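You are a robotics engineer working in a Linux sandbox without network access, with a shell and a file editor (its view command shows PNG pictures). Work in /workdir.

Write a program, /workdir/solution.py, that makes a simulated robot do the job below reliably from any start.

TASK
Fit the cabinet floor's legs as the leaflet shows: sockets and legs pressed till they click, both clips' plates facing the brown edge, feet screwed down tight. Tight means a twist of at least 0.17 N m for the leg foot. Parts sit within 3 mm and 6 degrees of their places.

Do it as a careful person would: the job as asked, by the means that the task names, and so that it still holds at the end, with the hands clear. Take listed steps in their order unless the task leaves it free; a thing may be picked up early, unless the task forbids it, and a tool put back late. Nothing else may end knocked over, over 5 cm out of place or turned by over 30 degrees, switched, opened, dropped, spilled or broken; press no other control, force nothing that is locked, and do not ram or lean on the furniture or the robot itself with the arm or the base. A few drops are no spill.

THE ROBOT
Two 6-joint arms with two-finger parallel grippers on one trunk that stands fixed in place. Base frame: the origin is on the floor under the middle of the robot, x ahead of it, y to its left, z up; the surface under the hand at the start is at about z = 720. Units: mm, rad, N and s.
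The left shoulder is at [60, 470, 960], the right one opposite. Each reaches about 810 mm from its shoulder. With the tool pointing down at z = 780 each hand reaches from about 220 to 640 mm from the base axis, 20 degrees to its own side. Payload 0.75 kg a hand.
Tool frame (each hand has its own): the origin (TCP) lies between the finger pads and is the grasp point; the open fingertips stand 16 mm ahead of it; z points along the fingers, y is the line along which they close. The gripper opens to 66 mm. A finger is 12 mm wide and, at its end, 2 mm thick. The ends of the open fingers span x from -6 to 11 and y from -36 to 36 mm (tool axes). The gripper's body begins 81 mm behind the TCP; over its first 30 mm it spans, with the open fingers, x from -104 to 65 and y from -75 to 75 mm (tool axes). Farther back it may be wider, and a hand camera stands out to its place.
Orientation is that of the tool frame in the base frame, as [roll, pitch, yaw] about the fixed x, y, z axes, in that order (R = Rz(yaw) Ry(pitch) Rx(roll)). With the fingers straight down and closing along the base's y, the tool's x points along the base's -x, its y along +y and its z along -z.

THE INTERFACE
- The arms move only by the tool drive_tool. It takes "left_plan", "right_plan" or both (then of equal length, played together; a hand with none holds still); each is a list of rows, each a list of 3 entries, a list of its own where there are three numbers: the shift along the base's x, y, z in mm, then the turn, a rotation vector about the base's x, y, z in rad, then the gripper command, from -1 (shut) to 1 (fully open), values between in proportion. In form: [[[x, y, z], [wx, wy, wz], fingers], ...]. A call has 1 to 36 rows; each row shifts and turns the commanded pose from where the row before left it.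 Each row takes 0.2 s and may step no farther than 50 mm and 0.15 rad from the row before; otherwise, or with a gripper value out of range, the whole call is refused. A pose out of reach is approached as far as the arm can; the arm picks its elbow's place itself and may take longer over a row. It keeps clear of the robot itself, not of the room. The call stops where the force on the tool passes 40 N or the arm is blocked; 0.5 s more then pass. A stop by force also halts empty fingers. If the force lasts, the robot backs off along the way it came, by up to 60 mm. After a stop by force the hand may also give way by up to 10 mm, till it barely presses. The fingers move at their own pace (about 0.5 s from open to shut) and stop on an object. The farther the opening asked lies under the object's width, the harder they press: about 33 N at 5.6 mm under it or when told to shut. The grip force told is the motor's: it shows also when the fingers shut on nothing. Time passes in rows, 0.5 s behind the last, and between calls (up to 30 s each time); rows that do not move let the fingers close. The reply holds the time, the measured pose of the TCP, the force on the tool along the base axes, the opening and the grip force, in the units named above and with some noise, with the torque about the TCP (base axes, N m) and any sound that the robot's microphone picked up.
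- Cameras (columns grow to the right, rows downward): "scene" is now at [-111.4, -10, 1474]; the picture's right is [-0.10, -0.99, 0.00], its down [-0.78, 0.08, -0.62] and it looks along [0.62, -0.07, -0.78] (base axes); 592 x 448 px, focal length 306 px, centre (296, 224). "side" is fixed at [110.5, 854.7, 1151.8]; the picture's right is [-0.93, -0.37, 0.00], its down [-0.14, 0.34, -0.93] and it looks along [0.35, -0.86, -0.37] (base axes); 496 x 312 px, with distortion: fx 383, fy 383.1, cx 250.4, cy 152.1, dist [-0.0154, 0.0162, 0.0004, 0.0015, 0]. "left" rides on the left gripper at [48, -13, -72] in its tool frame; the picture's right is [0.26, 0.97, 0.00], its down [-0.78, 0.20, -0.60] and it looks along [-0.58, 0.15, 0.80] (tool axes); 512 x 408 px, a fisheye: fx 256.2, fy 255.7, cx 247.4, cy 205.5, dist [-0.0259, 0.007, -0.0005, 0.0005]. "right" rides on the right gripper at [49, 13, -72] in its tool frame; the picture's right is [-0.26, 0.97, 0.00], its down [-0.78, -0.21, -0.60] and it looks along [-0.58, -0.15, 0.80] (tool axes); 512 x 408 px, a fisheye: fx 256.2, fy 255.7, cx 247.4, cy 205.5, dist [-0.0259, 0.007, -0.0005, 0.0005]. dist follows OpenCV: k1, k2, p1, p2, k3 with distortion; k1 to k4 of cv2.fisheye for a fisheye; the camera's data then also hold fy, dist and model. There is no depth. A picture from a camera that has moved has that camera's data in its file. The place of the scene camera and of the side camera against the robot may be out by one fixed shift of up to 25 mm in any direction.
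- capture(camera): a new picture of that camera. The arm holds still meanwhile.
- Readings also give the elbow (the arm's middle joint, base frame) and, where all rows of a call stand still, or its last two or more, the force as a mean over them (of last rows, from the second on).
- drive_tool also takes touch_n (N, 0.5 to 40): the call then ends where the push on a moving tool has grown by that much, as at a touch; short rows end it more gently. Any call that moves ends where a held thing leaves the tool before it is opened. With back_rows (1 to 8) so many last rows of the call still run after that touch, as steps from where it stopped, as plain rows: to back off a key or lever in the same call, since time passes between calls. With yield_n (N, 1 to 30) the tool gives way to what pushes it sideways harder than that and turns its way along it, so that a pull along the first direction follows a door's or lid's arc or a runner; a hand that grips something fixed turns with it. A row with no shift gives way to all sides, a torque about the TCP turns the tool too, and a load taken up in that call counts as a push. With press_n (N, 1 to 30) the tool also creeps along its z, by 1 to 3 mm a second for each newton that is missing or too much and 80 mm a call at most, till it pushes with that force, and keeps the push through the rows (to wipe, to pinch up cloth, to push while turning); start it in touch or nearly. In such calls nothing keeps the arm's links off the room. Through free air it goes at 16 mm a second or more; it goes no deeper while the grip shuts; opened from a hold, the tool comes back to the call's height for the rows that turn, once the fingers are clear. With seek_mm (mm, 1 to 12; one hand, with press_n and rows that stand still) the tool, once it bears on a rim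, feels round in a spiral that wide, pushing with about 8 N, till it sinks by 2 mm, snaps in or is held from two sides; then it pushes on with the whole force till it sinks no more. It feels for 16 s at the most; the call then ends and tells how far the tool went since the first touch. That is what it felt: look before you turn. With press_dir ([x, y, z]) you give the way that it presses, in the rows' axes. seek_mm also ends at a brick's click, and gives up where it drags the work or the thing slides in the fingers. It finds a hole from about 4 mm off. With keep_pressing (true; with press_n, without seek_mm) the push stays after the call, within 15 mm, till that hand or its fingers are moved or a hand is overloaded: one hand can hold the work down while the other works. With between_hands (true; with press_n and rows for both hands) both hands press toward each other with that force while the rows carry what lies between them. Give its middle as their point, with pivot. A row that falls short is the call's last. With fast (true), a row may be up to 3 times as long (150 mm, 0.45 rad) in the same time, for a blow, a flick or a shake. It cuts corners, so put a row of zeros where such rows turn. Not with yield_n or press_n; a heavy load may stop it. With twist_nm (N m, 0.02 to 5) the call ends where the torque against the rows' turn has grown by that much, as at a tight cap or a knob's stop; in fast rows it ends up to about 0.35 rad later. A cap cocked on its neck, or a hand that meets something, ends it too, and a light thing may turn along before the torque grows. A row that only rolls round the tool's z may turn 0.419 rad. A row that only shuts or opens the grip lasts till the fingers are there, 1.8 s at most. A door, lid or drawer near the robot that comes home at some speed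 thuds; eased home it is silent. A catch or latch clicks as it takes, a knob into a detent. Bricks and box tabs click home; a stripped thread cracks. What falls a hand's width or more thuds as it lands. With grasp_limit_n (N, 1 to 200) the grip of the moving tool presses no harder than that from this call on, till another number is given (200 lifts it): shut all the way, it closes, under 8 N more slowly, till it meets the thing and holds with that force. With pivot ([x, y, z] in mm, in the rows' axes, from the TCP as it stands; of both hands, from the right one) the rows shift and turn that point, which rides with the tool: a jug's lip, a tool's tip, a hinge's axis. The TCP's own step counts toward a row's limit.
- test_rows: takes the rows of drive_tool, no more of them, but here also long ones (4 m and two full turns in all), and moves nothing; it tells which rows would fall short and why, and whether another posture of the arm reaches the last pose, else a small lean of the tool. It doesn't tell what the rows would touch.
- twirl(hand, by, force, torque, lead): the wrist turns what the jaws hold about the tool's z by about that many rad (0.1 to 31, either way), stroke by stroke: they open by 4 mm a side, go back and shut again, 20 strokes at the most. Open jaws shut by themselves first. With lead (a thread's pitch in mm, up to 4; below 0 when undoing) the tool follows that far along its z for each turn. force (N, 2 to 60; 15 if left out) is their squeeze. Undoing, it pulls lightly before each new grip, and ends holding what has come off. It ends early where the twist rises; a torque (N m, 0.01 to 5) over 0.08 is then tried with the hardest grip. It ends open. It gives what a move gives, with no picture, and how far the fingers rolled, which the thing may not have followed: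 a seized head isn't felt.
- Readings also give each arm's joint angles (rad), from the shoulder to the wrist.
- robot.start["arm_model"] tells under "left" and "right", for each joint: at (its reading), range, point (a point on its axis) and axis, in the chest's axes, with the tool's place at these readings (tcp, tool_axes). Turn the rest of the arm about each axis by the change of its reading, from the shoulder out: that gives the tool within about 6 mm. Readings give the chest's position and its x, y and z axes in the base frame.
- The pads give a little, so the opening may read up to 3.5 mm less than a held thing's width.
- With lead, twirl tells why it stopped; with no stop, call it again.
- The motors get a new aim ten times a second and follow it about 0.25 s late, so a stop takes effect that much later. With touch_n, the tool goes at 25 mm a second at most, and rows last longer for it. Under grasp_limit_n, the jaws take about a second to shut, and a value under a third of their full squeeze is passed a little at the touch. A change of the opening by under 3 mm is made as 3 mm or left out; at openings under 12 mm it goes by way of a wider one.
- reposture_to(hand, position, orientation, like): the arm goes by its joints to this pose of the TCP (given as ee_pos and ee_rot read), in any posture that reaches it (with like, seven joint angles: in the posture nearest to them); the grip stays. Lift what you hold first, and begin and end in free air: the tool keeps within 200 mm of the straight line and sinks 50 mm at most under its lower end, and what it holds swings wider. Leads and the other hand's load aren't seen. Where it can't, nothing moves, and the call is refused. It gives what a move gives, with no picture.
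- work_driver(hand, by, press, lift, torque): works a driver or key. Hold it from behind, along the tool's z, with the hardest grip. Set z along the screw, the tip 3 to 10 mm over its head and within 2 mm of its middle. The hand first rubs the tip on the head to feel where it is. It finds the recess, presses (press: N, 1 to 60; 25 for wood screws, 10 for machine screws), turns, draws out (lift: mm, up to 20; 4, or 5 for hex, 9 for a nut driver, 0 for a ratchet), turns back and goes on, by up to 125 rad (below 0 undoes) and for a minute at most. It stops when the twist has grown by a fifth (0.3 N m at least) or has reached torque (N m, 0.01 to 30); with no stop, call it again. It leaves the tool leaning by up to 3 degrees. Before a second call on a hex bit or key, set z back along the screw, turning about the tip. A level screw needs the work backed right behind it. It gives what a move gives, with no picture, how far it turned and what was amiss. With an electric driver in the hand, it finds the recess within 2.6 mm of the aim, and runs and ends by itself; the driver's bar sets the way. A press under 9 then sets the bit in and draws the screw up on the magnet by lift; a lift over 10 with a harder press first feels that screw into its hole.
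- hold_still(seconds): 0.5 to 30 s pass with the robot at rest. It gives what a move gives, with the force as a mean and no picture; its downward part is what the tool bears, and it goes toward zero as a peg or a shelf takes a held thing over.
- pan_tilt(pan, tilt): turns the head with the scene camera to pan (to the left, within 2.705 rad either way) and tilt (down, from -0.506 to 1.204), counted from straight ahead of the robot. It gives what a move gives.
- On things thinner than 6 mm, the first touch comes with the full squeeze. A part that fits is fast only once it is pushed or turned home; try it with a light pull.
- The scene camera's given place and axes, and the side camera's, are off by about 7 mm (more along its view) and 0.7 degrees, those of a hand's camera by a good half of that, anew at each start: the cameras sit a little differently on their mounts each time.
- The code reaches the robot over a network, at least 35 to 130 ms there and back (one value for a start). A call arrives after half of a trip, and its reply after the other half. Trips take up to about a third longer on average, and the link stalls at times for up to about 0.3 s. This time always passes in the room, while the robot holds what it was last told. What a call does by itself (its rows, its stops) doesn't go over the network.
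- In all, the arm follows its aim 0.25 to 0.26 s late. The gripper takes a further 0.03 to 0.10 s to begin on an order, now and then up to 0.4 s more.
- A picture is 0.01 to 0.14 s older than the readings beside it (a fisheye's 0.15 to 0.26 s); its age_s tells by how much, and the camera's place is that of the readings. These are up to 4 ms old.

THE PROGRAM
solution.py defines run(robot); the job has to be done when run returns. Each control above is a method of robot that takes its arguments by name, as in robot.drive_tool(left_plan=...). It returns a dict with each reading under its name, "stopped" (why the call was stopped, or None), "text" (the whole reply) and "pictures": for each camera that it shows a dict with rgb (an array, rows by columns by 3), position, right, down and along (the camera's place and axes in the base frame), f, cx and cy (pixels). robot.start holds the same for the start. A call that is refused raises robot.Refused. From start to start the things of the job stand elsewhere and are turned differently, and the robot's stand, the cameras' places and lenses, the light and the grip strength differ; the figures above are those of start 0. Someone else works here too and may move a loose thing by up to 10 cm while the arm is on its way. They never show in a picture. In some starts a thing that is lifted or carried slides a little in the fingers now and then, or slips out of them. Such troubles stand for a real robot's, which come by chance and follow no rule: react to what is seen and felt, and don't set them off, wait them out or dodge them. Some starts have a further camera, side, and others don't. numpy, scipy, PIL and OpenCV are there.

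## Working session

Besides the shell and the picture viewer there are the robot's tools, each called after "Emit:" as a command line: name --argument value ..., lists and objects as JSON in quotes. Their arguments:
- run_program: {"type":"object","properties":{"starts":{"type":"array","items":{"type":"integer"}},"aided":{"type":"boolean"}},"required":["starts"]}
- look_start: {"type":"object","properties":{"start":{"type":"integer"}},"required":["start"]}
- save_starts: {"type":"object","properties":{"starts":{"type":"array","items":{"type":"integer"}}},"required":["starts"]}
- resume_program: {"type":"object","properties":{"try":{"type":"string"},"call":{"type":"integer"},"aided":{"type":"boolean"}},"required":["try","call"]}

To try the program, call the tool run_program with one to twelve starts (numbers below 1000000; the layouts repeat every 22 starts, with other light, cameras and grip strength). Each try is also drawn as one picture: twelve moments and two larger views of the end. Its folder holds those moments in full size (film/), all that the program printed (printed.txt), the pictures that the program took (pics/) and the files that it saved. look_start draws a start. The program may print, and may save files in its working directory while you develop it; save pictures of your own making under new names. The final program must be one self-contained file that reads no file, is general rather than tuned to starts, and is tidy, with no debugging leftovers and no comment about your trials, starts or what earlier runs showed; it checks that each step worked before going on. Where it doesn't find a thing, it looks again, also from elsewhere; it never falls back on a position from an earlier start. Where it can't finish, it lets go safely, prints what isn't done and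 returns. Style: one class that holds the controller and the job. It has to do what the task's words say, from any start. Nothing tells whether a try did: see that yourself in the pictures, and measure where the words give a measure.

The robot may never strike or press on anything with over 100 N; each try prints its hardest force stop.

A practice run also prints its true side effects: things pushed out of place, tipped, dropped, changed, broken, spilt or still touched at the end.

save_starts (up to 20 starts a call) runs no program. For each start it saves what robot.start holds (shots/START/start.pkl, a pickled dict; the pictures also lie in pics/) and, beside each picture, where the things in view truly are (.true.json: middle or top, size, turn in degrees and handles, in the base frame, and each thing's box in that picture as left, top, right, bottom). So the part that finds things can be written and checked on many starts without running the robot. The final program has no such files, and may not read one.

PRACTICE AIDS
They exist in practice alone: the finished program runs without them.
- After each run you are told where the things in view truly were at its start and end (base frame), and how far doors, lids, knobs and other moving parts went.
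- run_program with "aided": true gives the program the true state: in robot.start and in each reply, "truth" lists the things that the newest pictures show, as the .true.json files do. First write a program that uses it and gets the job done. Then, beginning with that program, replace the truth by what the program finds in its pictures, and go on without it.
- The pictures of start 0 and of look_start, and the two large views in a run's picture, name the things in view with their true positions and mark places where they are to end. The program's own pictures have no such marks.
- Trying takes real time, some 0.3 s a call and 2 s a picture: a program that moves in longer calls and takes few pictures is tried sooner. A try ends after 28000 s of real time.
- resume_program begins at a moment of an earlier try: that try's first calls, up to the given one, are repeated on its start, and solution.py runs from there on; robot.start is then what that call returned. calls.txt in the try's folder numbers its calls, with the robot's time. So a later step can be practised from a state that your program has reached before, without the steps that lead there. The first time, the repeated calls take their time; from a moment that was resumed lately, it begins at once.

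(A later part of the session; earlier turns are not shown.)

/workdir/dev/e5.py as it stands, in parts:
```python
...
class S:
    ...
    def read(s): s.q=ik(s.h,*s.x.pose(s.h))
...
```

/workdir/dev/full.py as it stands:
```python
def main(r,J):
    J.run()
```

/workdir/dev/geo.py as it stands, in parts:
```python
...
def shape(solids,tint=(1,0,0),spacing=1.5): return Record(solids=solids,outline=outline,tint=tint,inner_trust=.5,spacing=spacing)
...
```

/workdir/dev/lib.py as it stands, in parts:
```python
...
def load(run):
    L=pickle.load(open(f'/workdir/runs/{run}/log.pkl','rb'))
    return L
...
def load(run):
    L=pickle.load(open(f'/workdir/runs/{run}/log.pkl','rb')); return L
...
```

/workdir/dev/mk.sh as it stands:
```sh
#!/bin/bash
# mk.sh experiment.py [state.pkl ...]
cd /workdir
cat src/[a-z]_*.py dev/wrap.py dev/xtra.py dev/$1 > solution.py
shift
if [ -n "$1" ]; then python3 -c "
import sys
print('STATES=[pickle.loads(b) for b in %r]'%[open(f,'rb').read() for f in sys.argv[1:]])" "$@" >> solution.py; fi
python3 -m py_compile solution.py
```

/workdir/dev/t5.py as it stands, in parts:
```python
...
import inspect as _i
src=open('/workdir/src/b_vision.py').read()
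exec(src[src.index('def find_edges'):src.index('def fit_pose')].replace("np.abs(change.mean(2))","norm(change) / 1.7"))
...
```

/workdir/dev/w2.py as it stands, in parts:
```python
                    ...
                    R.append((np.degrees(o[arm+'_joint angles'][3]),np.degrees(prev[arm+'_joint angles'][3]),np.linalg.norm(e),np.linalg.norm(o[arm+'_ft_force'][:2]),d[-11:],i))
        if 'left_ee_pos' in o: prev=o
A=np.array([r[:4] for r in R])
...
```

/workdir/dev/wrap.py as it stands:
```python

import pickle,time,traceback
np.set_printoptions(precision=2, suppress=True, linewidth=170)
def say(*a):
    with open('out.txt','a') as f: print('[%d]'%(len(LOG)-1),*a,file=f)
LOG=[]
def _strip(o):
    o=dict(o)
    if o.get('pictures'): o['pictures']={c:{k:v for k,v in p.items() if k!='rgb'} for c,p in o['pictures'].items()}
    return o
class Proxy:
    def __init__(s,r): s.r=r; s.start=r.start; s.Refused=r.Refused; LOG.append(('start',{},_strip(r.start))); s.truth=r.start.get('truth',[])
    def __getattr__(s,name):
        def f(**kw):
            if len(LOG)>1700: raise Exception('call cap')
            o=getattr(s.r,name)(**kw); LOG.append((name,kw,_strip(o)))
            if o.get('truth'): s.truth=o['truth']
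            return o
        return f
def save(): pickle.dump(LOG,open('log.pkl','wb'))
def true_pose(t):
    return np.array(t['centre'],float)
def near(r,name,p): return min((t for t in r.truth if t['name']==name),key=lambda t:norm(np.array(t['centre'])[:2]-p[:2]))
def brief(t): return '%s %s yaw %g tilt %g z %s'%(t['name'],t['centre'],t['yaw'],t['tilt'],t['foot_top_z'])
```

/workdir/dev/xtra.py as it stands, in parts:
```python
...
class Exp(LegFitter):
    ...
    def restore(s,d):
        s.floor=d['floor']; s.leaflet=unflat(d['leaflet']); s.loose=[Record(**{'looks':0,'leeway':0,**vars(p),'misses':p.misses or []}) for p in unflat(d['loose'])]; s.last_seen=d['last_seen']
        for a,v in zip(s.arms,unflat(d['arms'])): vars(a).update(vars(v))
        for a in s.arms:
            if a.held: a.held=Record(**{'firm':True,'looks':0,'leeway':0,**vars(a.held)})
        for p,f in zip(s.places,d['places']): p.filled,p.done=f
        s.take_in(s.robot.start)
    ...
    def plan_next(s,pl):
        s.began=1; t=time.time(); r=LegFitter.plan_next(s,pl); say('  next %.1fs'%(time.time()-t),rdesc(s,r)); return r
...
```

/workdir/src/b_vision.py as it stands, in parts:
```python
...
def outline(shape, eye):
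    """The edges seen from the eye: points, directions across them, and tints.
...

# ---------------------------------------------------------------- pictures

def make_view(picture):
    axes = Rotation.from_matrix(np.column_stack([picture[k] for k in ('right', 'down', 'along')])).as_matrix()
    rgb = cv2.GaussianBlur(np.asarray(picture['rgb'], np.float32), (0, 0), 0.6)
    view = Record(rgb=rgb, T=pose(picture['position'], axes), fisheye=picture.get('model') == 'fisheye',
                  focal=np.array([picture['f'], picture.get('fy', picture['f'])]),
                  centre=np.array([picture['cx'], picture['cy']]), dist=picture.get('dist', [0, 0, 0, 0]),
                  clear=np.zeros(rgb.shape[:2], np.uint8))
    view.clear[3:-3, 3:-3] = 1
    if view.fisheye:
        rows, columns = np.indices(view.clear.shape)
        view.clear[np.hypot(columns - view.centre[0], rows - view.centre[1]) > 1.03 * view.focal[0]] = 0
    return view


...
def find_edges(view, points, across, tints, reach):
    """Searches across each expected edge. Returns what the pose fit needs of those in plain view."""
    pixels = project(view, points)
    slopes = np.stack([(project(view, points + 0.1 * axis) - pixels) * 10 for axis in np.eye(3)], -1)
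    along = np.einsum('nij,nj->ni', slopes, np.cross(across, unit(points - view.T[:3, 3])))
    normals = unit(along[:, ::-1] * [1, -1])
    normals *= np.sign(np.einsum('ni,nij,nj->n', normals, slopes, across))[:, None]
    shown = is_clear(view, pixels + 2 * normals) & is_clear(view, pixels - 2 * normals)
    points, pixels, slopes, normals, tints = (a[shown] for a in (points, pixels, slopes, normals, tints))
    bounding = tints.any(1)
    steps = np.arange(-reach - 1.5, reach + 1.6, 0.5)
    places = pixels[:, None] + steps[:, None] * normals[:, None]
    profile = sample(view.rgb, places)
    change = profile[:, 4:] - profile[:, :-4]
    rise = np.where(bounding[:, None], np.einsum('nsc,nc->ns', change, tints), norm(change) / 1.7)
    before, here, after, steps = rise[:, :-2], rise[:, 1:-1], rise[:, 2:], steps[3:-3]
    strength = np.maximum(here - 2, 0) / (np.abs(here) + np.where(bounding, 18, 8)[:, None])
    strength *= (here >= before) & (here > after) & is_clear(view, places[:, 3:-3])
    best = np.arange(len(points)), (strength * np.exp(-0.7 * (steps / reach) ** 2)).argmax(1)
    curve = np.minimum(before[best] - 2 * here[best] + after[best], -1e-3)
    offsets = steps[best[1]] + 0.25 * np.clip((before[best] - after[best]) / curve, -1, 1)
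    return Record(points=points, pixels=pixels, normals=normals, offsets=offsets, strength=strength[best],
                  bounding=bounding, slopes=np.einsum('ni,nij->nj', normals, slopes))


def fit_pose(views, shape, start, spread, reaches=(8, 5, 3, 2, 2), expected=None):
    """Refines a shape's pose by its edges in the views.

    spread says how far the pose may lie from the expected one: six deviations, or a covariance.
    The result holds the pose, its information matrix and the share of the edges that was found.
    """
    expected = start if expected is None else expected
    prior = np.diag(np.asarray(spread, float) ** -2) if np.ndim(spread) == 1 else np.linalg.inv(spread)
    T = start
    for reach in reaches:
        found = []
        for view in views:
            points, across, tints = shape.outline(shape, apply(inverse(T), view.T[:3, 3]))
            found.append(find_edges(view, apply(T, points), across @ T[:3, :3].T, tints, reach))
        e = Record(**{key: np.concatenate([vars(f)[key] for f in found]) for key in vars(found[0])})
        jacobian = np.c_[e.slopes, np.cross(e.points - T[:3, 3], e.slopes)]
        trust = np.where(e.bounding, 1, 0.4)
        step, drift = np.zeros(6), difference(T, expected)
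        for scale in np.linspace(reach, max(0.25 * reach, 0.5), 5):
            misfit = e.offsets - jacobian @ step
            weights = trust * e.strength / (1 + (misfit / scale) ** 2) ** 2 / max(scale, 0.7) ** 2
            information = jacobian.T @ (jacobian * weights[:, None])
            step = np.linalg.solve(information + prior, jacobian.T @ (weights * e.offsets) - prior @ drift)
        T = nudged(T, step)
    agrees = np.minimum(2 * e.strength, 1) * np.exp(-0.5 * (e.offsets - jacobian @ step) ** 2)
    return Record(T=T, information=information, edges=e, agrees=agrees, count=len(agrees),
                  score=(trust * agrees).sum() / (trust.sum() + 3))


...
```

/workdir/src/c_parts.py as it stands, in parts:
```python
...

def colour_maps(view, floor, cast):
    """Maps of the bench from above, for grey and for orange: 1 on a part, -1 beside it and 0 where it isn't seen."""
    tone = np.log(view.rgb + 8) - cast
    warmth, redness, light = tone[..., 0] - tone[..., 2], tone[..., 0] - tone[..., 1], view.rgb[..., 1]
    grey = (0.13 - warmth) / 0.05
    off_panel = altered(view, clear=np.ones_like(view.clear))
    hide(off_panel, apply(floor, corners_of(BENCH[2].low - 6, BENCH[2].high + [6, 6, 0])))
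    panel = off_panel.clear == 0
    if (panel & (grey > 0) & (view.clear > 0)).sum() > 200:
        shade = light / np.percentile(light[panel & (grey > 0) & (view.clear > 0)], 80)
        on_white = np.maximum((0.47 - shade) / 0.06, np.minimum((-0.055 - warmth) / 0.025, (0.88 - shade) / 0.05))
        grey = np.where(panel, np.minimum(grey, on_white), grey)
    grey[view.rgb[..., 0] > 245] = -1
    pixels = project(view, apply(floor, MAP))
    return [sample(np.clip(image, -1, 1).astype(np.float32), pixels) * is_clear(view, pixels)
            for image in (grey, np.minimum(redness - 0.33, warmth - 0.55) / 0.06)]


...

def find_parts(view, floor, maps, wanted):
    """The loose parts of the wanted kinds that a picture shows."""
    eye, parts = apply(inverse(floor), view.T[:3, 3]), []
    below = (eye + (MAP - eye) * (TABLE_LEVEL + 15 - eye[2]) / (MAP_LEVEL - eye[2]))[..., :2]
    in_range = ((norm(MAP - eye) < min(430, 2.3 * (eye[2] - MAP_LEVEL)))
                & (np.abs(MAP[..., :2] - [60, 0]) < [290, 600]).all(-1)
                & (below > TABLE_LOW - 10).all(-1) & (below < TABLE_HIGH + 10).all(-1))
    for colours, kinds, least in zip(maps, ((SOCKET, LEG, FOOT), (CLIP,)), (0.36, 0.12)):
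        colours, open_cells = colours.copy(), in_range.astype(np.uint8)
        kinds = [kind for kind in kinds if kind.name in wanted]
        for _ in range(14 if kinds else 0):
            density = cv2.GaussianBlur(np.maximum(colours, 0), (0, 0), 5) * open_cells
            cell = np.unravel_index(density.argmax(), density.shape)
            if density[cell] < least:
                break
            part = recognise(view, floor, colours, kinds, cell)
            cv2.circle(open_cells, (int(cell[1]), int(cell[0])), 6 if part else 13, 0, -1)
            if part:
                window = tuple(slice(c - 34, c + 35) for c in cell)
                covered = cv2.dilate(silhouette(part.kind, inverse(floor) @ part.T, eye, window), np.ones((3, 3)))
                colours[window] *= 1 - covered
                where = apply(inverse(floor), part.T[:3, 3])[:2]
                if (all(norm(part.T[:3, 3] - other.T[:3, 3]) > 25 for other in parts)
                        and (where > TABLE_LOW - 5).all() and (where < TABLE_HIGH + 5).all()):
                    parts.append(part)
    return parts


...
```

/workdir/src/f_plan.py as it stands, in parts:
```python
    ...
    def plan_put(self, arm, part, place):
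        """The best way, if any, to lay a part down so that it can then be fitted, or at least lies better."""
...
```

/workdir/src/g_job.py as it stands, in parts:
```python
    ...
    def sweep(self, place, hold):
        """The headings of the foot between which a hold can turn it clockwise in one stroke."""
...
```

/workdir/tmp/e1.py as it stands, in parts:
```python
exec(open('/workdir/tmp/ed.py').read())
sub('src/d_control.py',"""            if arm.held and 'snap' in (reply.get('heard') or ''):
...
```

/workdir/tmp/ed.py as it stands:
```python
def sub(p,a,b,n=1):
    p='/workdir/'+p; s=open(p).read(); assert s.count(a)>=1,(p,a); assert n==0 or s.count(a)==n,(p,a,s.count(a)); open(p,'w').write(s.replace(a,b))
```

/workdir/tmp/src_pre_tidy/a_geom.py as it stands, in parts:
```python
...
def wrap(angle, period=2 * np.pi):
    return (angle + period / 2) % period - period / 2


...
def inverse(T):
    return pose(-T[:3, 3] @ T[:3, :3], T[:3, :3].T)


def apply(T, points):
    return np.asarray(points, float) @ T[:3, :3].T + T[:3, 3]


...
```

```bash
cd /workdir && python3 - <<'E'
exec(open('/workdir/tmp/ed.py').read())
import re,glob
B='src/b_vision.py'
sub(B,"def fit_pose(views, shape,","def fit_pose(view, shape,")
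sub(B,"by its edges in the views.","by its edges in a picture.")
sub(B,'''        found = []
        for view in views:
            points, across, tints = shape.outline(shape, apply(inverse(T), view.T[:3, 3]))
            found.append(find_edges(view, apply(T, points), across @ T[:3, :3].T, tints, reach))
        e = Record(**{key: np.concatenate([vars(f)[key] for f in found]) for key in vars(found[0])})
''','''        points, across, tints = shape.outline(shape, apply(inverse(T), view.T[:3, 3]))
        e = find_edges(view, apply(T, points), across @ T[:3, :3].T, tints, reach)
''')
sub(B,'''    return Record(points=points, pixels=pixels, normals=normals, offsets=offsets, strength=strength[best],
                  bounding=bounding, slopes=np.einsum('ni,nij->nj', normals, slopes))''','''    return Record(points=points, offsets=offsets, strength=strength[best], bounding=bounding,
                  slopes=np.einsum('ni,nij->nj', normals, slopes))''')
for f in glob.glob('src/*.py'):
    s=open(f).read(); open(f,'w').write(re.sub(r'fit_pose\(\[(\w+)\],',r'fit_pose(\1,',s))
for f in glob.glob('dev/*.py'):
    s=open(f).read(); t=re.sub(r'fit_pose\(\[(\w+)\],',r'fit_pose(\1,',s)
    if t!=s: open(f,'w').write(t)
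E
cat > dev/eq1.py <<'E'
# compares planning and detection of two source dirs on saved states
import sys,glob,pickle,numpy as np
out=[]
for d in sys.argv[1:]:
    g={}; exec(''.join(open(f).read() for f in sorted(glob.glob(d+'/[a-z]_*.py')))+open('/workdir/dev/wrap.py').read()+open('/workdir/dev/xtra.py').read().replace('p.merit','0').replace('p.rival','0'),g); g['say']=lambda *a:None
    res=[]
    for run,n,pi in(('029_start76',67,0),('029_start76',225,5),('029_start76',322,7),('029_start87',None,8),('029_start74',None,10)):
        L=pickle.load(open(f'/workdir/runs/{run}/log.pkl','rb'))
        if n is None: n=int([l for l in open(f'/workdir/runs/{run}/out.txt') if ('== clip' if pi==8 else '== foot') in l][0][1:].split(']')[0])
        class R: start={**L[0][2],**[o for _,_,o in L[:n+1] if 'left_ee_pos' in o][-1]}
        J=g['Exp'](R); J.restore(pickle.load(open(f'/workdir/runs/{run}/state{n}.pkl','rb'))); pl=J.places[pi]
        res.append(g['rdesc'](J,J.plan_next(pl)))
        res+=[g['rdesc'](J,J.plan_put(a,p,pl)) for a in J.arms for p in [p for p in J.loose if p.kind is pl.kind][:2]]
        res.append(str(np.round(J.sweep(J.places[10],g['grasp'](8,0,.5)),3)))
    import cv2,os
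    V,F=pickle.load(open('/workdir/runs/029_start76/views.pkl','rb')); L=pickle.load(open('/workdir/runs/029_start76/log.pkl','rb')); S=g['unflat'](pickle.load(open('/workdir/runs/029_start76/state67.pkl','rb'))['arms'])
    for i,h,tool,T,op,tag,_ in V[16:20]:
        k=sum(1 for n,kw,o in L[:i+1] if h in (o.get('pictures') or {})); fs=sorted(glob.glob(f'/workdir/runs/029_start76/pics/*_{h}.png'),key=lambda f:int(os.path.basename(f).split('_')[0])); n=sum(1 for n,kw,o in L if h in (o.get('pictures') or {}))
        v=g['make_view']({**L[i][2]['pictures'][h],'rgb':cv2.imread(fs[k-1+len(fs)-n])[...,::-1]}); v.T=T
        res.append(str([(p.kind.name,np.round(p.T[:3,3],1).tolist(),round(p.quality,2)) for p in g['find_parts'](v,F,g['colour_maps'](v,F,np.median(S[h=='right'].casts,0)),{'leg','foot','socket','clip'})]))
    out.append(res)
for a,b in zip(*out): print('same' if a==b else 'DIFF\n%s\n%s'%(a,b),str(a)[:60])
E
OMP_NUM_THREADS=1 timeout 570 python3 dev/eq1.py tmp/src_029 src | sort | uniq -c | cut -c1-200 | tail -40
```

```text
      8 same None
      2 same [ 1.4  -0.17]
      1 same [ 1.48 -0.26]
      1 same [ 2.12 -1.02]
      1 same [('foot', [420.4, 520.9, 735.0], np.float64(1.93)), ('leg', 
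      1 same [('foot', [420.7, 520.1, 734.9], np.float64(1.97)), ('leg', 
      1 same [('leg', [351.1, 259.1, 735.2], np.float64(1.04)), ('leg', [
      1 same [('socket', [728.0, 230.5, 734.3], np.float64(0.98)), ('leg'
      1 same [0.76 0.41]
      1 same left cost 0.0 foot(80 342 -2 t4 h1 q2.2 k0.0) lean 10 op 66 
      1 same left cost 0.1 foot(-59 390 -3 t6 h-1 q2.2 k0.0) lean 10 op 6
      1 same left cost 0.5 socket(-86 353 1 t2 h0 q1.8 k0.0) lean 10 op 6
      1 same left cost 0.6 socket(-175 159 -9 t32 h-147 q1.9 k0.0) lean 2
      2 same left cost 1.4 leg(-119 560 -15 t89 h161 q2.0 k0.7) lean 90 o
      1 same left cost 3.0 clip(-77 291 -12 t1 h-69 q2.3 k0.0) lean 10 op
      1 same left cost 3.7 leg(192 335 -14 t91 h101 q2.0 k0.0) lean 65 op
      2 same left cost 5.3 leg(187 336 -14 t89 h-79 q2.0 k1.0) lean 100 o
      1 same right cost 0.0 foot(129 -491 -15 t5 h1 q2.1 k0.0) lean 0 op 
      1 same right cost 0.8 clip(13 -345 -12 t2 h-24 q2.4 k0.0) lean 0 op
      1 same right cost 1.1 clip(13 -345 -12 t2 h-24 q2.4 k0.0) lean 0 op
      1 same right cost 1.8 socket(48 -447 -9 t37 h-93 q1.8 k0.0) lean 30
      1 same right cost 4.1 socket(-175 159 -9 t32 h-147 q1.9 k0.0) lean 
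```

```bash
cd /workdir && dev/mk.sh full.py && timeout 300 python3 dev/mock.py 029_start87 $(grep -m1 "== foot 1.*held" runs/029_start87/out.txt | sed 's/\[\([0-9]*\)\].*/\1/') '
STIFFNESS*=100
a=[a for a in J.arms if a.held][0]; J.check_hold(a); J.find_mount(a,J.look(a)); J.back_out(a,J.floor@P[11].local); J.sight_clip(P[8]); P[11].filled=True; J.screw_down(P[11]); print(P[11].done); J.square_clip(P[8])
' | tail -8 | cut -c1-150
```

```text
[93]   clip None [ 487.65 -100.35  781.66] [([487.0, -100.0, 782.0], -91.0)]
[95]   floor 0.00 380 [-0.  0.  0.] [0. 0. 0.] 
[95]   clip None [ 487.65 -100.35  781.66] [([487.0, -100.0, 782.0], -91.0)]
[97]   floor 0.00 419 [-0.  0.  0.] [0. 0. 0.] 
[97]   clip None [ 487.65 -100.35  781.66] [([487.0, -100.0, 782.0], -91.0)]
[99]   floor 0.00 327 [-0.  0.  0.] [0. 0. 0.] 
[99]   clip None [ 487.65 -100.35  781.66] [([487.0, -100.0, 782.0], -91.0)]
```

Emit:
run_program --starts '[89,90,91,92,93,94,95,96,97,98,99,100]' --aided true

```text
start 89: the program ran to its end; ended at 2252 s after 949 calls; force stops 0; side effects: none; picture: runs/030_start89/film.png
truly, at the start (base frame, mm): toe-kick clip middle [334.0, 497.0, 734.0], turned -122.0 degrees; toe-kick clip middle [427.0, -193.0, 739.0], turned 18.0 degrees; leg socket middle [330.0, 320.0, 750.0], turned -32.0 degrees; cabinet leg middle [562.0, 500.0, 743.0], turned 90.0 degrees; leg foot middle [420.0, 494.0, 735.0], turned 129.0 degrees; leg socket middle [465.0, -431.0, 737.0], turned -175.0 degrees; cabinet leg middle [538.0, -447.0, 736.0], turned -15.0 degrees; leg foot middle [341.0, -302.0, 747.0], turned -167.0 degrees; leg socket middle [497.0, 279.0, 749.0], turned 117.0 degrees; cabinet leg middle [308.0, 408.0, 748.0], turned -89.0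 degrees; leg foot middle [388.0, 405.0, 747.0], turned 178.0 degrees; leg socket middle [531.0, -285.0, 749.0], turned 168.0 degrees; cabinet leg middle [292.0, -374.0, 746.0], turned -180.0 degrees; leg foot middle [425.0, -267.0, 747.0], turned -101.0 degrees; cabinet floor middle [460.0, 40.0, 741.0], turned -90.0 degrees; cabinet legs kit board middle [460.0, 40.0, 734.0], turned -90.0 degrees
truly, at the end (base frame, mm): toe-kick clip middle [388.0, 180.0, 781.0], turned -89.0 degrees; toe-kick clip middle [383.0, -101.0, 781.0], turned -92.0 degrees; leg socket middle [394.0, 180.0, 756.0], turned 89.0 degrees; cabinet leg middle [394.0, 180.0, 793.0], turned 69.0 degrees; leg foot middle [394.0, 180.0, 831.0], turned 10.0 degrees; leg socket middle [390.0, -100.0, 756.0], turned 89.0 degrees; cabinet leg middle [390.0, -100.0, 793.0], turned 161.0 degrees; leg foot middle [390.0, -100.0, 831.0], turned 134.0 degrees; leg socket middle [530.0, 177.0, 756.0], turned -91.0 degrees; cabinet leg middle [530.0, 177.0, 793.0], turned 88.0 degrees; leg foot middle [530.0, 177.0, 831.0], turned 27.0 degrees; leg socket middle [526.0, -103.0, 756.0], turned 89.0 degrees; cabinet leg middle [526.0, -103.0, 793.0], turned 163.0 degrees; leg foot middle [526.0, -103.0, 831.0], turned 16.0 degrees
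Setback: the socket slipped out of the fingers.
Setback: the leg slipped out of the fingers.
All parts are fitted.

start 90: the program ran to its end; ended at 2377 s after 977 calls; force stops 0; side effects: none; picture: runs/030_start90/film.png
truly, at the start (base frame, mm): toe-kick clip middle [377.0, 473.0, 727.0], turned -44.0 degrees; toe-kick clip middle [692.0, -288.0, 734.0], turned -11.0 degrees; leg socket middle [496.0, 244.0, 749.0], turned 116.0 degrees; cabinet leg middle [501.0, 315.0, 748.0], turned 38.0 degrees; leg foot middle [353.0, 324.0, 747.0], turned -175.0 degrees; leg socket middle [365.0, -250.0, 749.0], turned 164.0 degrees; cabinet leg middle [465.0, -243.0, 748.0], turned 112.0 degrees; leg foot middle [349.0, -468.0, 735.0], turned -173.0 degrees; leg socket middle [377.0, 240.0, 749.0], turned 98.0 degrees; cabinet leg middle [647.0, 244.0, 748.0], turned -105.0 degrees; leg foot middle [576.0, 451.0, 737.0], turned -158.0 degrees; leg socket middle [580.0, -262.0, 751.0], turned 149.0 degrees; cabinet leg middle [618.0, -499.0, 736.0], turned 7.0 degrees; leg foot middle [645.0, -412.0, 747.0], turned 130.0 degrees; cabinet floor middle [510.0, -10.0, 741.0], turned -90.0 degrees; cabinet legs kit board middle [510.0, -10.0, 734.0], turned -90.0 degrees
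truly, at the end (base frame, mm): toe-kick clip middle [428.0, -151.0, 781.0], turned -91.0 degrees; toe-kick clip middle [434.0, 130.0, 781.0], turned -90.0 degrees; leg socket middle [440.0, 130.0, 756.0], turned 89.0 degrees; cabinet leg middle [434.0, -151.0, 793.0], turned 179.0 degrees; leg foot middle [576.0, 127.0, 831.0], turned -131.0 degrees; leg socket middle [434.0, -151.0, 756.0], turned -91.0 degrees; cabinet leg middle [570.0, -154.0, 793.0], turned 164.0 degrees; leg foot middle [570.0, -154.0, 831.0], turned 140.0 degrees; leg socket middle [576.0, 127.0, 757.0], turned -91.0 degrees; cabinet leg middle [440.0, 130.0, 793.0], turned 172.0 degrees; leg foot middle [440.0, 130.0, 831.0], turned -58.0 degrees; leg socket middle [570.0, -154.0, 756.0], turned 89.0 degrees; cabinet leg middle [576.0, 127.0, 793.0], turned 177.0 degrees; leg foot middle [434.0, -151.0, 831.0], turned -7.0 degrees
Setback: the socket slipped out of the fingers.
Setback: the clip slipped out of the fingers.
All parts are fitted.

start 91: the program ran to its end; ended at 2538 s after 1058 calls; force stops 0; side effects: none; picture: runs/030_start91/film.png
truly, at the start (base frame, mm): toe-kick clip middle [503.0, 530.0, 727.0], turned -47.0 degrees; toe-kick clip middle [456.0, -260.0, 739.0], turned 1.0 degrees; leg socket middle [480.0, 296.0, 749.0], turned 28.0 degrees; cabinet leg middle [326.0, 111.0, 736.0], turned 105.0 degrees; leg foot middle [588.0, 541.0, 735.0], turned 78.0 degrees; leg socket middle [373.0, -273.0, 749.0], turned 1.0 degrees; cabinet leg middle [387.0, -428.0, 742.0], turned -90.0 degrees; leg foot middle [332.0, -199.0, 737.0], turned 159.0 degrees; leg socket middle [704.0, 398.0, 737.0], turned 50.0 degrees; cabinet leg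 middle [380.0, 380.0, 748.0], turned -94.0 degrees; leg foot middle [381.0, 509.0, 735.0], turned -87.0 degrees; leg socket middle [595.0, -215.0, 751.0], turned -90.0 degrees; cabinet leg middle [650.0, -396.0, 748.0], turned -1.0 degrees; leg foot middle [657.0, -285.0, 747.0], turned -4.0 degrees; cabinet floor middle [510.0, 40.0, 741.0], turned -90.0 degrees; cabinet legs kit board middle [510.0, 40.0, 734.0], turned -90.0 degrees
truly, at the end (base frame, mm): toe-kick clip middle [430.0, 177.0, 782.0], turned -93.0 degrees; toe-kick clip middle [429.0, -104.0, 781.0], turned -90.0 degrees; leg socket middle [573.0, 176.0, 756.0], turned 90.0 degrees; cabinet leg middle [573.0, 176.0, 793.0], turned -163.0 degrees; leg foot middle [436.0, -104.0, 831.0], turned -27.0 degrees; leg socket middle [436.0, -104.0, 756.0], turned -90.0 degrees; cabinet leg middle [572.0, -105.0, 793.0], turned -17.0 degrees; leg foot middle [437.0, 177.0, 831.0], turned 10.0 degrees; leg socket middle [437.0, 176.0, 757.0], turned 90.0 degrees; cabinet leg middle [436.0, -104.0, 793.0], turned -80.0 degrees; leg foot middle [573.0, 176.0, 831.0], turned 5.0 degrees; leg socket middle [572.0, -105.0, 756.0], turned -90.0 degrees; cabinet leg middle [437.0, 177.0, 793.0], turned -71.0 degrees; leg foot middle [572.0, -105.0, 831.0], turned -169.0 degrees
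Setback: the foot is not where it should be.
Setback: the foot is not where it should be.
All parts are fitted.

start 92: the program ran to its end; ended at 2417 s after 995 calls; force stops 0; side effects: none; picture: runs/030_start92/film.png
truly, at the start (base frame, mm): toe-kick clip middle [636.0, 295.0, 736.0], turned 70.0 degrees; toe-kick clip middle [498.0, -261.0, 739.0], turned 44.0 degrees; leg socket middle [424.0, 337.0, 749.0], turned 172.0 degrees; cabinet leg middle [613.0, 427.0, 748.0], turned -1.0 degrees; leg foot middle [547.0, 496.0, 735.0], turned 133.0 degrees; leg socket middle [422.0, -385.0, 749.0], turned -179.0 degrees; cabinet leg middle [307.0, -392.0, 748.0], turned -173.0 degrees; leg foot middle [612.0, -425.0, 735.0], turned 146.0 degrees; leg socket middle [545.0, 295.0, 751.0], turned -90.0 degrees; cabinet leg middle [576.0, 364.0, 748.0], turned 117.0 degrees; leg foot middle [302.0, 479.0, 747.0], turned -62.0 degrees; leg socket middle [643.0, -230.0, 741.0], turned -36.0 degrees; cabinet leg middle [389.0, -277.0, 748.0], turned 78.0 degrees; leg foot middle [526.0, -398.0, 747.0], turned 39.0 degrees; cabinet floor middle [460.0, 40.0, 741.0], turned -90.0 degrees; cabinet legs kit board middle [460.0, 40.0, 734.0], turned -90.0 degrees
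truly, at the end (base frame, mm): toe-kick clip middle [382.0, 181.0, 782.0], turned -89.0 degrees; toe-kick clip middle [380.0, -100.0, 781.0], turned -90.0 degrees; leg socket middle [525.0, 180.0, 756.0], turned 90.0 degrees; cabinet leg middle [389.0, 181.0, 793.0], turned -149.0 degrees; leg foot middle [525.0, 180.0, 831.0], turned -107.0 degrees; leg socket middle [523.0, -101.0, 756.0], turned 90.0 degrees; cabinet leg middle [387.0, -100.0, 793.0], turned 128.0 degrees; leg foot middle [523.0, -101.0, 831.0], turned 48.0 degrees; leg socket middle [389.0, 181.0, 757.0], turned -90.0 degrees; cabinet leg middle [525.0, 180.0, 793.0], turned 88.0 degrees; leg foot middle [388.0, 182.0, 831.0], turned 13.0 degrees; leg socket middle [387.0, -100.0, 756.0], turned -90.0 degrees; cabinet leg middle [523.0, -101.0, 793.0], turned 179.0 degrees; leg foot middle [387.0, -100.0, 831.0], turned 158.0 degrees
All parts are fitted.

start 93: the program ran to its end; ended at 2516 s after 1025 calls; force stops 0; side effects: none; picture: runs/030_start93/film.png
truly, at the start (base frame, mm): toe-kick clip middle [540.0, 416.0, 739.0], turned -179.0 degrees; toe-kick clip middle [701.0, -186.0, 727.0], turned -109.0 degrees; leg socket middle [329.0, 438.0, 737.0], turned 77.0 degrees; cabinet leg middle [365.0, 128.0, 748.0], turned -91.0 degrees; leg foot middle [473.0, 331.0, 747.0], turned 18.0 degrees; leg socket middle [359.0, -181.0, 749.0], turned 87.0 degrees; cabinet leg middle [365.0, -321.0, 748.0], turned -177.0 degrees; leg foot middle [425.0, -397.0, 735.0], turned -18.0 degrees; leg socket middle [666.0, 399.0, 743.0], turned 4.0 degrees; cabinet leg middle [596.0, 581.0, 736.0], turned 110.0 degrees; leg foot middle [680.0, 492.0, 735.0],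 turned 46.0 degrees; leg socket middle [471.0, -165.0, 749.0], turned 124.0 degrees; cabinet leg middle [365.0, -246.0, 748.0], turned -175.0 degrees; leg foot middle [688.0, -298.0, 737.0], turned 91.0 degrees; cabinet floor middle [510.0, 90.0, 741.0], turned -90.0 degrees; cabinet legs kit board middle [510.0, 90.0, 734.0], turned -90.0 degrees
truly, at the end (base frame, mm): toe-kick clip middle [428.0, -53.0, 781.0], turned -91.0 degrees; toe-kick clip middle [430.0, 227.0, 781.0], turned -92.0 degrees; leg socket middle [572.0, 226.0, 756.0], turned -90.0 degrees; cabinet leg middle [436.0, 227.0, 793.0], turned -135.0 degrees; leg foot middle [572.0, 226.0, 831.0], turned 152.0 degrees; leg socket middle [435.0, -54.0, 756.0], turned 90.0 degrees; cabinet leg middle [571.0, -54.0, 793.0], turned -154.0 degrees; leg foot middle [571.0, -54.0, 831.0], turned 132.0 degrees; leg socket middle [436.0, 227.0, 756.0], turned -90.0 degrees; cabinet leg middle [572.0, 226.0, 793.0], turned -145.0 degrees; leg foot middle [436.0, 227.0, 831.0], turned -72.0 degrees; leg socket middle [571.0, -54.0, 756.0], turned 90.0 degrees; cabinet leg middle [435.0, -54.0, 793.0], turned -90.0 degrees; leg foot middle [435.0, -54.0, 831.0], turned 5.0 degrees
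All parts are fitted.

start 94: the program ran to its end; ended at 2338 s after 954 calls; force stops 0; side effects: none; picture: runs/030_start94/film.png
truly, at the start (base frame, mm): toe-kick clip middle [468.0, 286.0, 739.0], turned 176.0 degrees; toe-kick clip middle [344.0, -63.0, 735.0], turned -149.0 degrees; leg socket middle [325.0, 363.0, 737.0], turned 99.0 degrees; cabinet leg middle [480.0, 441.0, 748.0], turned -143.0 degrees; leg foot middle [372.0, 468.0, 747.0], turned -159.0 degrees; leg socket middle [431.0, -315.0, 749.0], turned -59.0 degrees; cabinet leg middle [328.0, -366.0, 742.0], turned 180.0 degrees; leg foot middle [508.0, -222.0, 747.0], turned 130.0 degrees; leg socket middle [583.0, 381.0, 749.0], turned 101.0 degrees; cabinet leg middle [662.0, 503.0, 743.0], turned 90.0 degrees; leg foot middle [513.0, 525.0, 735.0], turned 90.0 degrees; leg socket middle [394.0, -444.0, 737.0], turned -163.0 degrees; cabinet leg middle [457.0, -464.0, 736.0], turned 80.0 degrees; leg foot middle [616.0, -440.0, 735.0], turned -78.0 degrees; cabinet floor middle [510.0, 40.0, 741.0], turned -90.0 degrees; cabinet legs kit board middle [510.0, 40.0, 734.0], turned -90.0 degrees
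truly, at the end (base frame, mm): toe-kick clip middle [438.0, -101.0, 781.0], turned -88.0 degrees; toe-kick clip middle [431.0, 180.0, 781.0], turned -89.0 degrees; leg socket middle [437.0, 180.0, 756.0], turned -89.0 degrees; cabinet leg middle [444.0, -101.0, 793.0], turned -179.0 degrees; leg foot middle [437.0, 180.0, 831.0], turned -156.0 degrees; leg socket middle [580.0, -97.0, 756.0], turned -89.0 degrees; cabinet leg middle [437.0, 180.0, 793.0], turned -164.0 degrees; leg foot middle [580.0, -97.0, 831.0], turned 63.0 degrees; leg socket middle [573.0, 183.0, 756.0], turned 91.0 degrees; cabinet leg middle [573.0, 183.0, 793.0], turned 87.0 degrees; leg foot middle [573.0, 183.0, 831.0], turned -43.0 degrees; leg socket middle [444.0, -101.0, 756.0], turned -89.0 degrees; cabinet leg middle [580.0, -97.0, 793.0], turned 51.0 degrees; leg foot middle [444.0, -101.0, 831.0], turned 119.0 degrees
All parts are fitted.

start 95: the program ran to its end; ended at 2321 s after 933 calls; force stops 0; side effects: none; picture: runs/030_start95/film.png
truly, at the start (base frame, mm): toe-kick clip middle [557.0, 500.0, 727.0], turned -91.0 degrees; toe-kick clip middle [597.0, -436.0, 727.0], turned 33.0 degrees; leg socket middle [422.0, 405.0, 749.0], turned 143.0 degrees; cabinet leg middle [605.0, 414.0, 748.0], turned -9.0 degrees; leg foot middle [354.0, 529.0, 735.0], turned 114.0 degrees; leg socket middle [297.0, -417.0, 738.0], turned -159.0 degrees; cabinet leg middle [306.0, -220.0, 748.0], turned 161.0 degrees; leg foot middle [464.0, -433.0, 735.0], turned -150.0 degrees; leg socket middle [527.0, 348.0, 749.0], turned -119.0 degrees; cabinet leg middle [309.0, 220.0, 748.0], turned -115.0 degrees; leg foot middle [335.0, 394.0, 747.0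], turned -70.0 degrees; leg socket middle [523.0, -255.0, 749.0], turned -45.0 degrees; cabinet leg middle [615.0, -328.0, 748.0], turned 55.0 degrees; leg foot middle [639.0, -222.0, 737.0], turned -73.0 degrees; cabinet floor middle [460.0, 40.0, 741.0], turned -90.0 degrees; cabinet legs kit board middle [460.0, 40.0, 734.0], turned -90.0 degrees
truly, at the end (base frame, mm): toe-kick clip middle [382.0, 180.0, 781.0], turned -89.0 degrees; toe-kick clip middle [387.0, -100.0, 781.0], turned -89.0 degrees; leg socket middle [524.0, 183.0, 756.0], turned 91.0 degrees; cabinet leg middle [388.0, 180.0, 793.0], turned -138.0 degrees; leg foot middle [524.0, 183.0, 831.0], turned 15.0 degrees; leg socket middle [530.0, -97.0, 756.0], turned -89.0 degrees; cabinet leg middle [530.0, -97.0, 793.0], turned -104.0 degrees; leg foot middle [530.0, -97.0, 831.0], turned 124.0 degrees; leg socket middle [388.0, 180.0, 756.0], turned -89.0 degrees; cabinet leg middle [524.0, 183.0, 793.0], turned -147.0 degrees; leg foot middle [388.0, 180.0, 831.0], turned 157.0 degrees; leg socket middle [394.0, -100.0, 756.0], turned 91.0 degrees; cabinet leg middle [394.0, -100.0, 793.0], turned -56.0 degrees; leg foot middle [394.0, -100.0, 831.0], turned -158.0 degrees
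All parts are fitted.

start 96: the program ran to its end; ended at 2502 s after 990 calls; force stops 0; side effects: none; picture: runs/030_start96/film.png
truly, at the start (base frame, mm): toe-kick clip middle [442.0, 213.0, 739.0], turned -163.0 degrees; toe-kick clip middle [459.0, -407.0, 739.0], turned 113.0 degrees; leg socket middle [327.0, 376.0, 749.0], turned 173.0 degrees; cabinet leg middle [637.0, 325.0, 736.0], turned -91.0 degrees; leg foot middle [406.0, 330.0, 748.0], turned -177.0 degrees; leg socket middle [323.0, -521.0, 738.0], turned -76.0 degrees; cabinet leg middle [305.0, -307.0, 748.0], turned -165.0 degrees; leg foot middle [586.0, -553.0, 735.0], turned 88.0 degrees; leg socket middle [363.0, 245.0, 749.0], turned 143.0 degrees; cabinet leg middle [582.0, 430.0, 736.0], turned -156.0 degrees; leg foot middle [545.0, 281.0, 747.0], turned -75.0 degrees; leg socket middle [533.0, -322.0, 751.0], turned -170.0 degrees; cabinet leg middle [566.0, -490.0, 748.0], turned -145.0 degrees; leg foot middle [695.0, -328.0, 735.0], turned -109.0 degrees; cabinet floor middle [460.0, -60.0, 741.0], turned -90.0 degrees; cabinet legs kit board middle [460.0, -60.0, 734.0], turned -90.0 degrees
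truly, at the end (base frame, mm): toe-kick clip middle [383.0, 81.0, 781.0], turned -90.0 degrees; toe-kick clip middle [381.0, -199.0, 781.0], turned -89.0 degrees; leg socket middle [526.0, 80.0, 756.0], turned 90.0 degrees; cabinet leg middle [390.0, 81.0, 793.0], turned 55.0 degrees; leg foot middle [526.0, 80.0, 831.0], turned -147.0 degrees; leg socket middle [388.0, -199.0, 756.0], turned 90.0 degrees; cabinet leg middle [388.0, -199.0, 793.0], turned 130.0 degrees; leg foot middle [524.0, -200.0, 831.0], turned 14.0 degrees; leg socket middle [390.0, 81.0, 756.0], turned -90.0 degrees; cabinet leg middle [524.0, -200.0, 793.0], turned -172.0 degrees; leg foot middle [388.0, -199.0, 831.0], turned 47.0 degrees; leg socket middle [524.0, -200.0, 756.0], turned 90.0 degrees; cabinet leg middle [526.0, 80.0, 793.0], turned -179.0 degrees; leg foot middle [390.0, 81.0, 831.0], turned -18.0 degrees
All parts are fitted.

start 97: the program ran to its end; ended at 2230 s after 911 calls; force stops 0; side effects: none; picture: runs/030_start97/film.png
truly, at the start (base frame, mm): toe-kick clip middle [356.0, 298.0, 739.0], turned -27.0 degrees; toe-kick clip middle [540.0, -318.0, 739.0], turned 100.0 degrees; leg socket middle [356.0, 409.0, 737.0], turned 3.0 degrees; cabinet leg middle [427.0, 421.0, 736.0], turned -52.0 degrees; leg foot middle [485.0, 277.0, 747.0], turned 82.0 degrees; leg socket middle [347.0, -340.0, 742.0], turned 134.0 degrees; cabinet leg middle [481.0, -355.0, 748.0], turned 15.0 degrees; leg foot middle [643.0, -454.0, 747.0], turned 128.0 degrees; leg socket middle [582.0, 293.0, 749.0], turned 89.0 degrees; cabinet leg middle [514.0, 198.0, 748.0], turned -39.0 degrees; leg foot middle [600.0, 395.0, 735.0], turned -150.0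 degrees; leg socket middle [530.0, -534.0, 737.0], turned 14.0 degrees; cabinet leg middle [662.0, -320.0, 748.0], turned 12.0 degrees; leg foot middle [377.0, -538.0, 735.0], turned -156.0 degrees; cabinet floor middle [510.0, -60.0, 741.0], turned -90.0 degrees; cabinet legs kit board middle [510.0, -60.0, 734.0], turned -90.0 degrees
truly, at the end (base frame, mm): toe-kick clip middle [432.0, 82.0, 782.0], turned -88.0 degrees; toe-kick clip middle [435.0, -199.0, 781.0], turned -88.0 degrees; leg socket middle [438.0, 82.0, 757.0], turned -89.0 degrees; cabinet leg middle [574.0, 84.0, 793.0], turned 180.0 degrees; leg foot middle [438.0, 83.0, 831.0], turned -67.0 degrees; leg socket middle [442.0, -199.0, 756.0], turned -89.0 degrees; cabinet leg middle [442.0, -199.0, 793.0], turned 136.0 degrees; leg foot middle [577.0, -197.0, 831.0], turned -67.0 degrees; leg socket middle [574.0, 84.0, 757.0], turned 91.0 degrees; cabinet leg middle [438.0, 83.0, 793.0], turned 79.0 degrees; leg foot middle [574.0, 85.0, 831.0], turned -60.0 degrees; leg socket middle [577.0, -197.0, 756.0], turned 91.0 degrees; cabinet leg middle [577.0, -197.0, 793.0], turned -105.0 degrees; leg foot middle [442.0, -199.0, 831.0], turned -35.0 degrees
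All parts are fitted.

start 98: the program ran to its end; ended at 2363 s after 971 calls; force stops 0; side effects: none; picture: runs/030_start98/film.png
truly, at the start (base frame, mm): toe-kick clip middle [514.0, 285.0, 739.0], turned -119.0 degrees; toe-kick clip middle [448.0, -282.0, 739.0], turned 170.0 degrees; leg socket middle [339.0, 202.0, 743.0], turned -15.0 degrees; cabinet leg middle [390.0, 600.0, 736.0], turned 71.0 degrees; leg foot middle [429.0, 519.0, 735.0], turned 123.0 degrees; leg socket middle [562.0, -406.0, 742.0], turned -35.0 degrees; cabinet leg middle [642.0, -184.0, 748.0], turned 169.0 degrees; leg foot middle [455.0, -358.0, 748.0], turned -69.0 degrees; leg socket middle [429.0, 394.0, 749.0], turned -135.0 degrees; cabinet leg middle [702.0, 378.0, 736.0], turned 11.0 degrees; leg foot middle [634.0, 502.0, 737.0], turned 159.0 degrees; leg socket middle [332.0, -247.0, 737.0], turned 77.0 degrees; cabinet leg middle [665.0, -282.0, 748.0], turned -12.0 degrees; leg foot middle [361.0, -432.0, 735.0], turned -67.0 degrees; cabinet floor middle [510.0, 40.0, 741.0], turned -90.0 degrees; cabinet legs kit board middle [510.0, 40.0, 734.0], turned -90.0 degrees
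truly, at the end (base frame, mm): toe-kick clip middle [436.0, 178.0, 782.0], turned -91.0 degrees; toe-kick clip middle [428.0, -102.0, 781.0], turned -92.0 degrees; leg socket middle [579.0, 174.0, 756.0], turned 88.0 degrees; cabinet leg middle [436.0, -102.0, 793.0], turned -144.0 degrees; leg foot middle [579.0, 174.0, 831.0], turned 115.0 degrees; leg socket middle [571.0, -106.0, 756.0], turned 88.0 degrees; cabinet leg middle [571.0, -106.0, 793.0], turned -179.0 degrees; leg foot middle [571.0, -106.0, 831.0], turned 164.0 degrees; leg socket middle [443.0, 178.0, 757.0], turned -92.0 degrees; cabinet leg middle [443.0, 178.0, 793.0], turned -127.0 degrees; leg foot middle [443.0, 178.0, 831.0], turned 177.0 degrees; leg socket middle [436.0, -102.0, 756.0], turned 88.0 degrees; cabinet leg middle [579.0, 174.0, 793.0], turned 103.0 degrees; leg foot middle [436.0, -102.0, 831.0], turned -49.0 degrees
Setback: the leg slipped out of the fingers.
All parts are fitted.

start 99: the program ran to its end; ended at 2207 s after 924 calls; force stops 0; side effects: none; picture: runs/030_start99/film.png
truly, at the start (base frame, mm): toe-kick clip middle [477.0, 173.0, 739.0], turned 12.0 degrees; toe-kick clip middle [375.0, -538.0, 727.0], turned -6.0 degrees; leg socket middle [301.0, -64.0, 749.0], turned -89.0 degrees; cabinet leg middle [462.0, 284.0, 748.0], turned -13.0 degrees; leg foot middle [280.0, 286.0, 737.0], turned -94.0 degrees; leg socket middle [433.0, -304.0, 749.0], turned -152.0 degrees; cabinet leg middle [310.0, -531.0, 736.0], turned 10.0 degrees; leg foot middle [657.0, -469.0, 737.0], turned -1.0 degrees; leg socket middle [545.0, 195.0, 751.0], turned -90.0 degrees; cabinet leg middle [303.0, 441.0, 736.0], turned 116.0 degrees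; leg foot middle [619.0, 312.0, 747.0], turned -89.0 degrees; leg socket middle [521.0, -410.0, 749.0], turned 15.0 degrees; cabinet leg middle [325.0, -402.0, 748.0], turned -56.0 degrees; leg foot middle [640.0, -394.0, 735.0], turned -131.0 degrees; cabinet floor middle [460.0, -60.0, 741.0], turned -90.0 degrees; cabinet legs kit board middle [460.0, -60.0, 734.0], turned -90.0 degrees
truly, at the end (base frame, mm): toe-kick clip middle [386.0, 80.0, 781.0], turned -90.0 degrees; toe-kick clip middle [380.0, -200.0, 781.0], turned -90.0 degrees; leg socket middle [392.0, 81.0, 756.0], turned -91.0 degrees; cabinet leg middle [528.0, 78.0, 793.0], turned -178.0 degrees; leg foot middle [392.0, 81.0, 831.0], turned -143.0 degrees; leg socket middle [386.0, -200.0, 756.0], turned 89.0 degrees; cabinet leg middle [386.0, -200.0, 793.0], turned 134.0 degrees; leg foot middle [522.0, -203.0, 831.0], turned 134.0 degrees; leg socket middle [528.0, 78.0, 757.0], turned -91.0 degrees; cabinet leg middle [392.0, 81.0, 793.0], turned -98.0 degrees; leg foot middle [528.0, 78.0, 831.0], turned 15.0 degrees; leg socket middle [522.0, -203.0, 756.0], turned -91.0 degrees; cabinet leg middle [522.0, -203.0, 793.0], turned 130.0 degrees; leg foot middle [386.0, -200.0, 831.0], turned -19.0 degrees
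Setback: the foot slipped out of the fingers.
All parts are fitted.

start 100: the program ran to its end; ended at 2379 s after 974 calls; force stops 1, the hardest at 41 N; side effects: none; picture: runs/030_start100/film.png
truly, at the start (base frame, mm): toe-kick clip middle [378.0, 249.0, 739.0], turned -108.0 degrees; toe-kick clip middle [385.0, -299.0, 739.0], turned 11.0 degrees; leg socket middle [694.0, 241.0, 738.0], turned 37.0 degrees; cabinet leg middle [518.0, 227.0, 748.0], turned -132.0 degrees; leg foot middle [336.0, 144.0, 735.0], turned -24.0 degrees; leg socket middle [533.0, -496.0, 737.0], turned -87.0 degrees; cabinet leg middle [638.0, -475.0, 742.0], turned -90.0 degrees; leg foot middle [378.0, -428.0, 747.0], turned -7.0 degrees; leg socket middle [387.0, 333.0, 749.0], turned 152.0 degrees; cabinet leg middle [630.0, 373.0, 748.0], turned -136.0 degrees; leg foot middle [500.0, 462.0, 735.0], turned 46.0 degrees; leg socket middle [603.0, -318.0, 749.0], turned 71.0 degrees; cabinet leg middle [419.0, -504.0, 736.0], turned 145.0 degrees; leg foot middle [652.0, -393.0, 747.0], turned -98.0 degrees; cabinet floor middle [510.0, -10.0, 741.0], turned -90.0 degrees; cabinet legs kit board middle [510.0, -10.0, 734.0], turned -90.0 degrees
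truly, at the end (base frame, mm): toe-kick clip middle [438.0, 129.0, 781.0], turned -88.0 degrees; toe-kick clip middle [438.0, -150.0, 781.0], turned -89.0 degrees; leg socket middle [445.0, 130.0, 756.0], turned 90.0 degrees; cabinet leg middle [581.0, 131.0, 793.0], turned -166.0 degrees; leg foot middle [445.0, 130.0, 831.0], turned -129.0 degrees; leg socket middle [582.0, -149.0, 756.0], turned -90.0 degrees; cabinet leg middle [446.0, -150.0, 793.0], turned -62.0 degrees; leg foot middle [582.0, -149.0, 831.0], turned -38.0 degrees; leg socket middle [581.0, 131.0, 756.0], turned -90.0 degrees; cabinet leg middle [445.0, 130.0, 793.0], turned -128.0 degrees; leg foot middle [581.0, 131.0, 831.0], turned -135.0 degrees; leg socket middle [446.0, -150.0, 756.0], turned -90.0 degrees; cabinet leg middle [582.0, -149.0, 793.0], turned -109.0 degrees; leg foot middle [446.0, -150.0, 831.0], turned 158.0 degrees
Setback: the leg slipped out of the fingers.
All parts are fitted.
```

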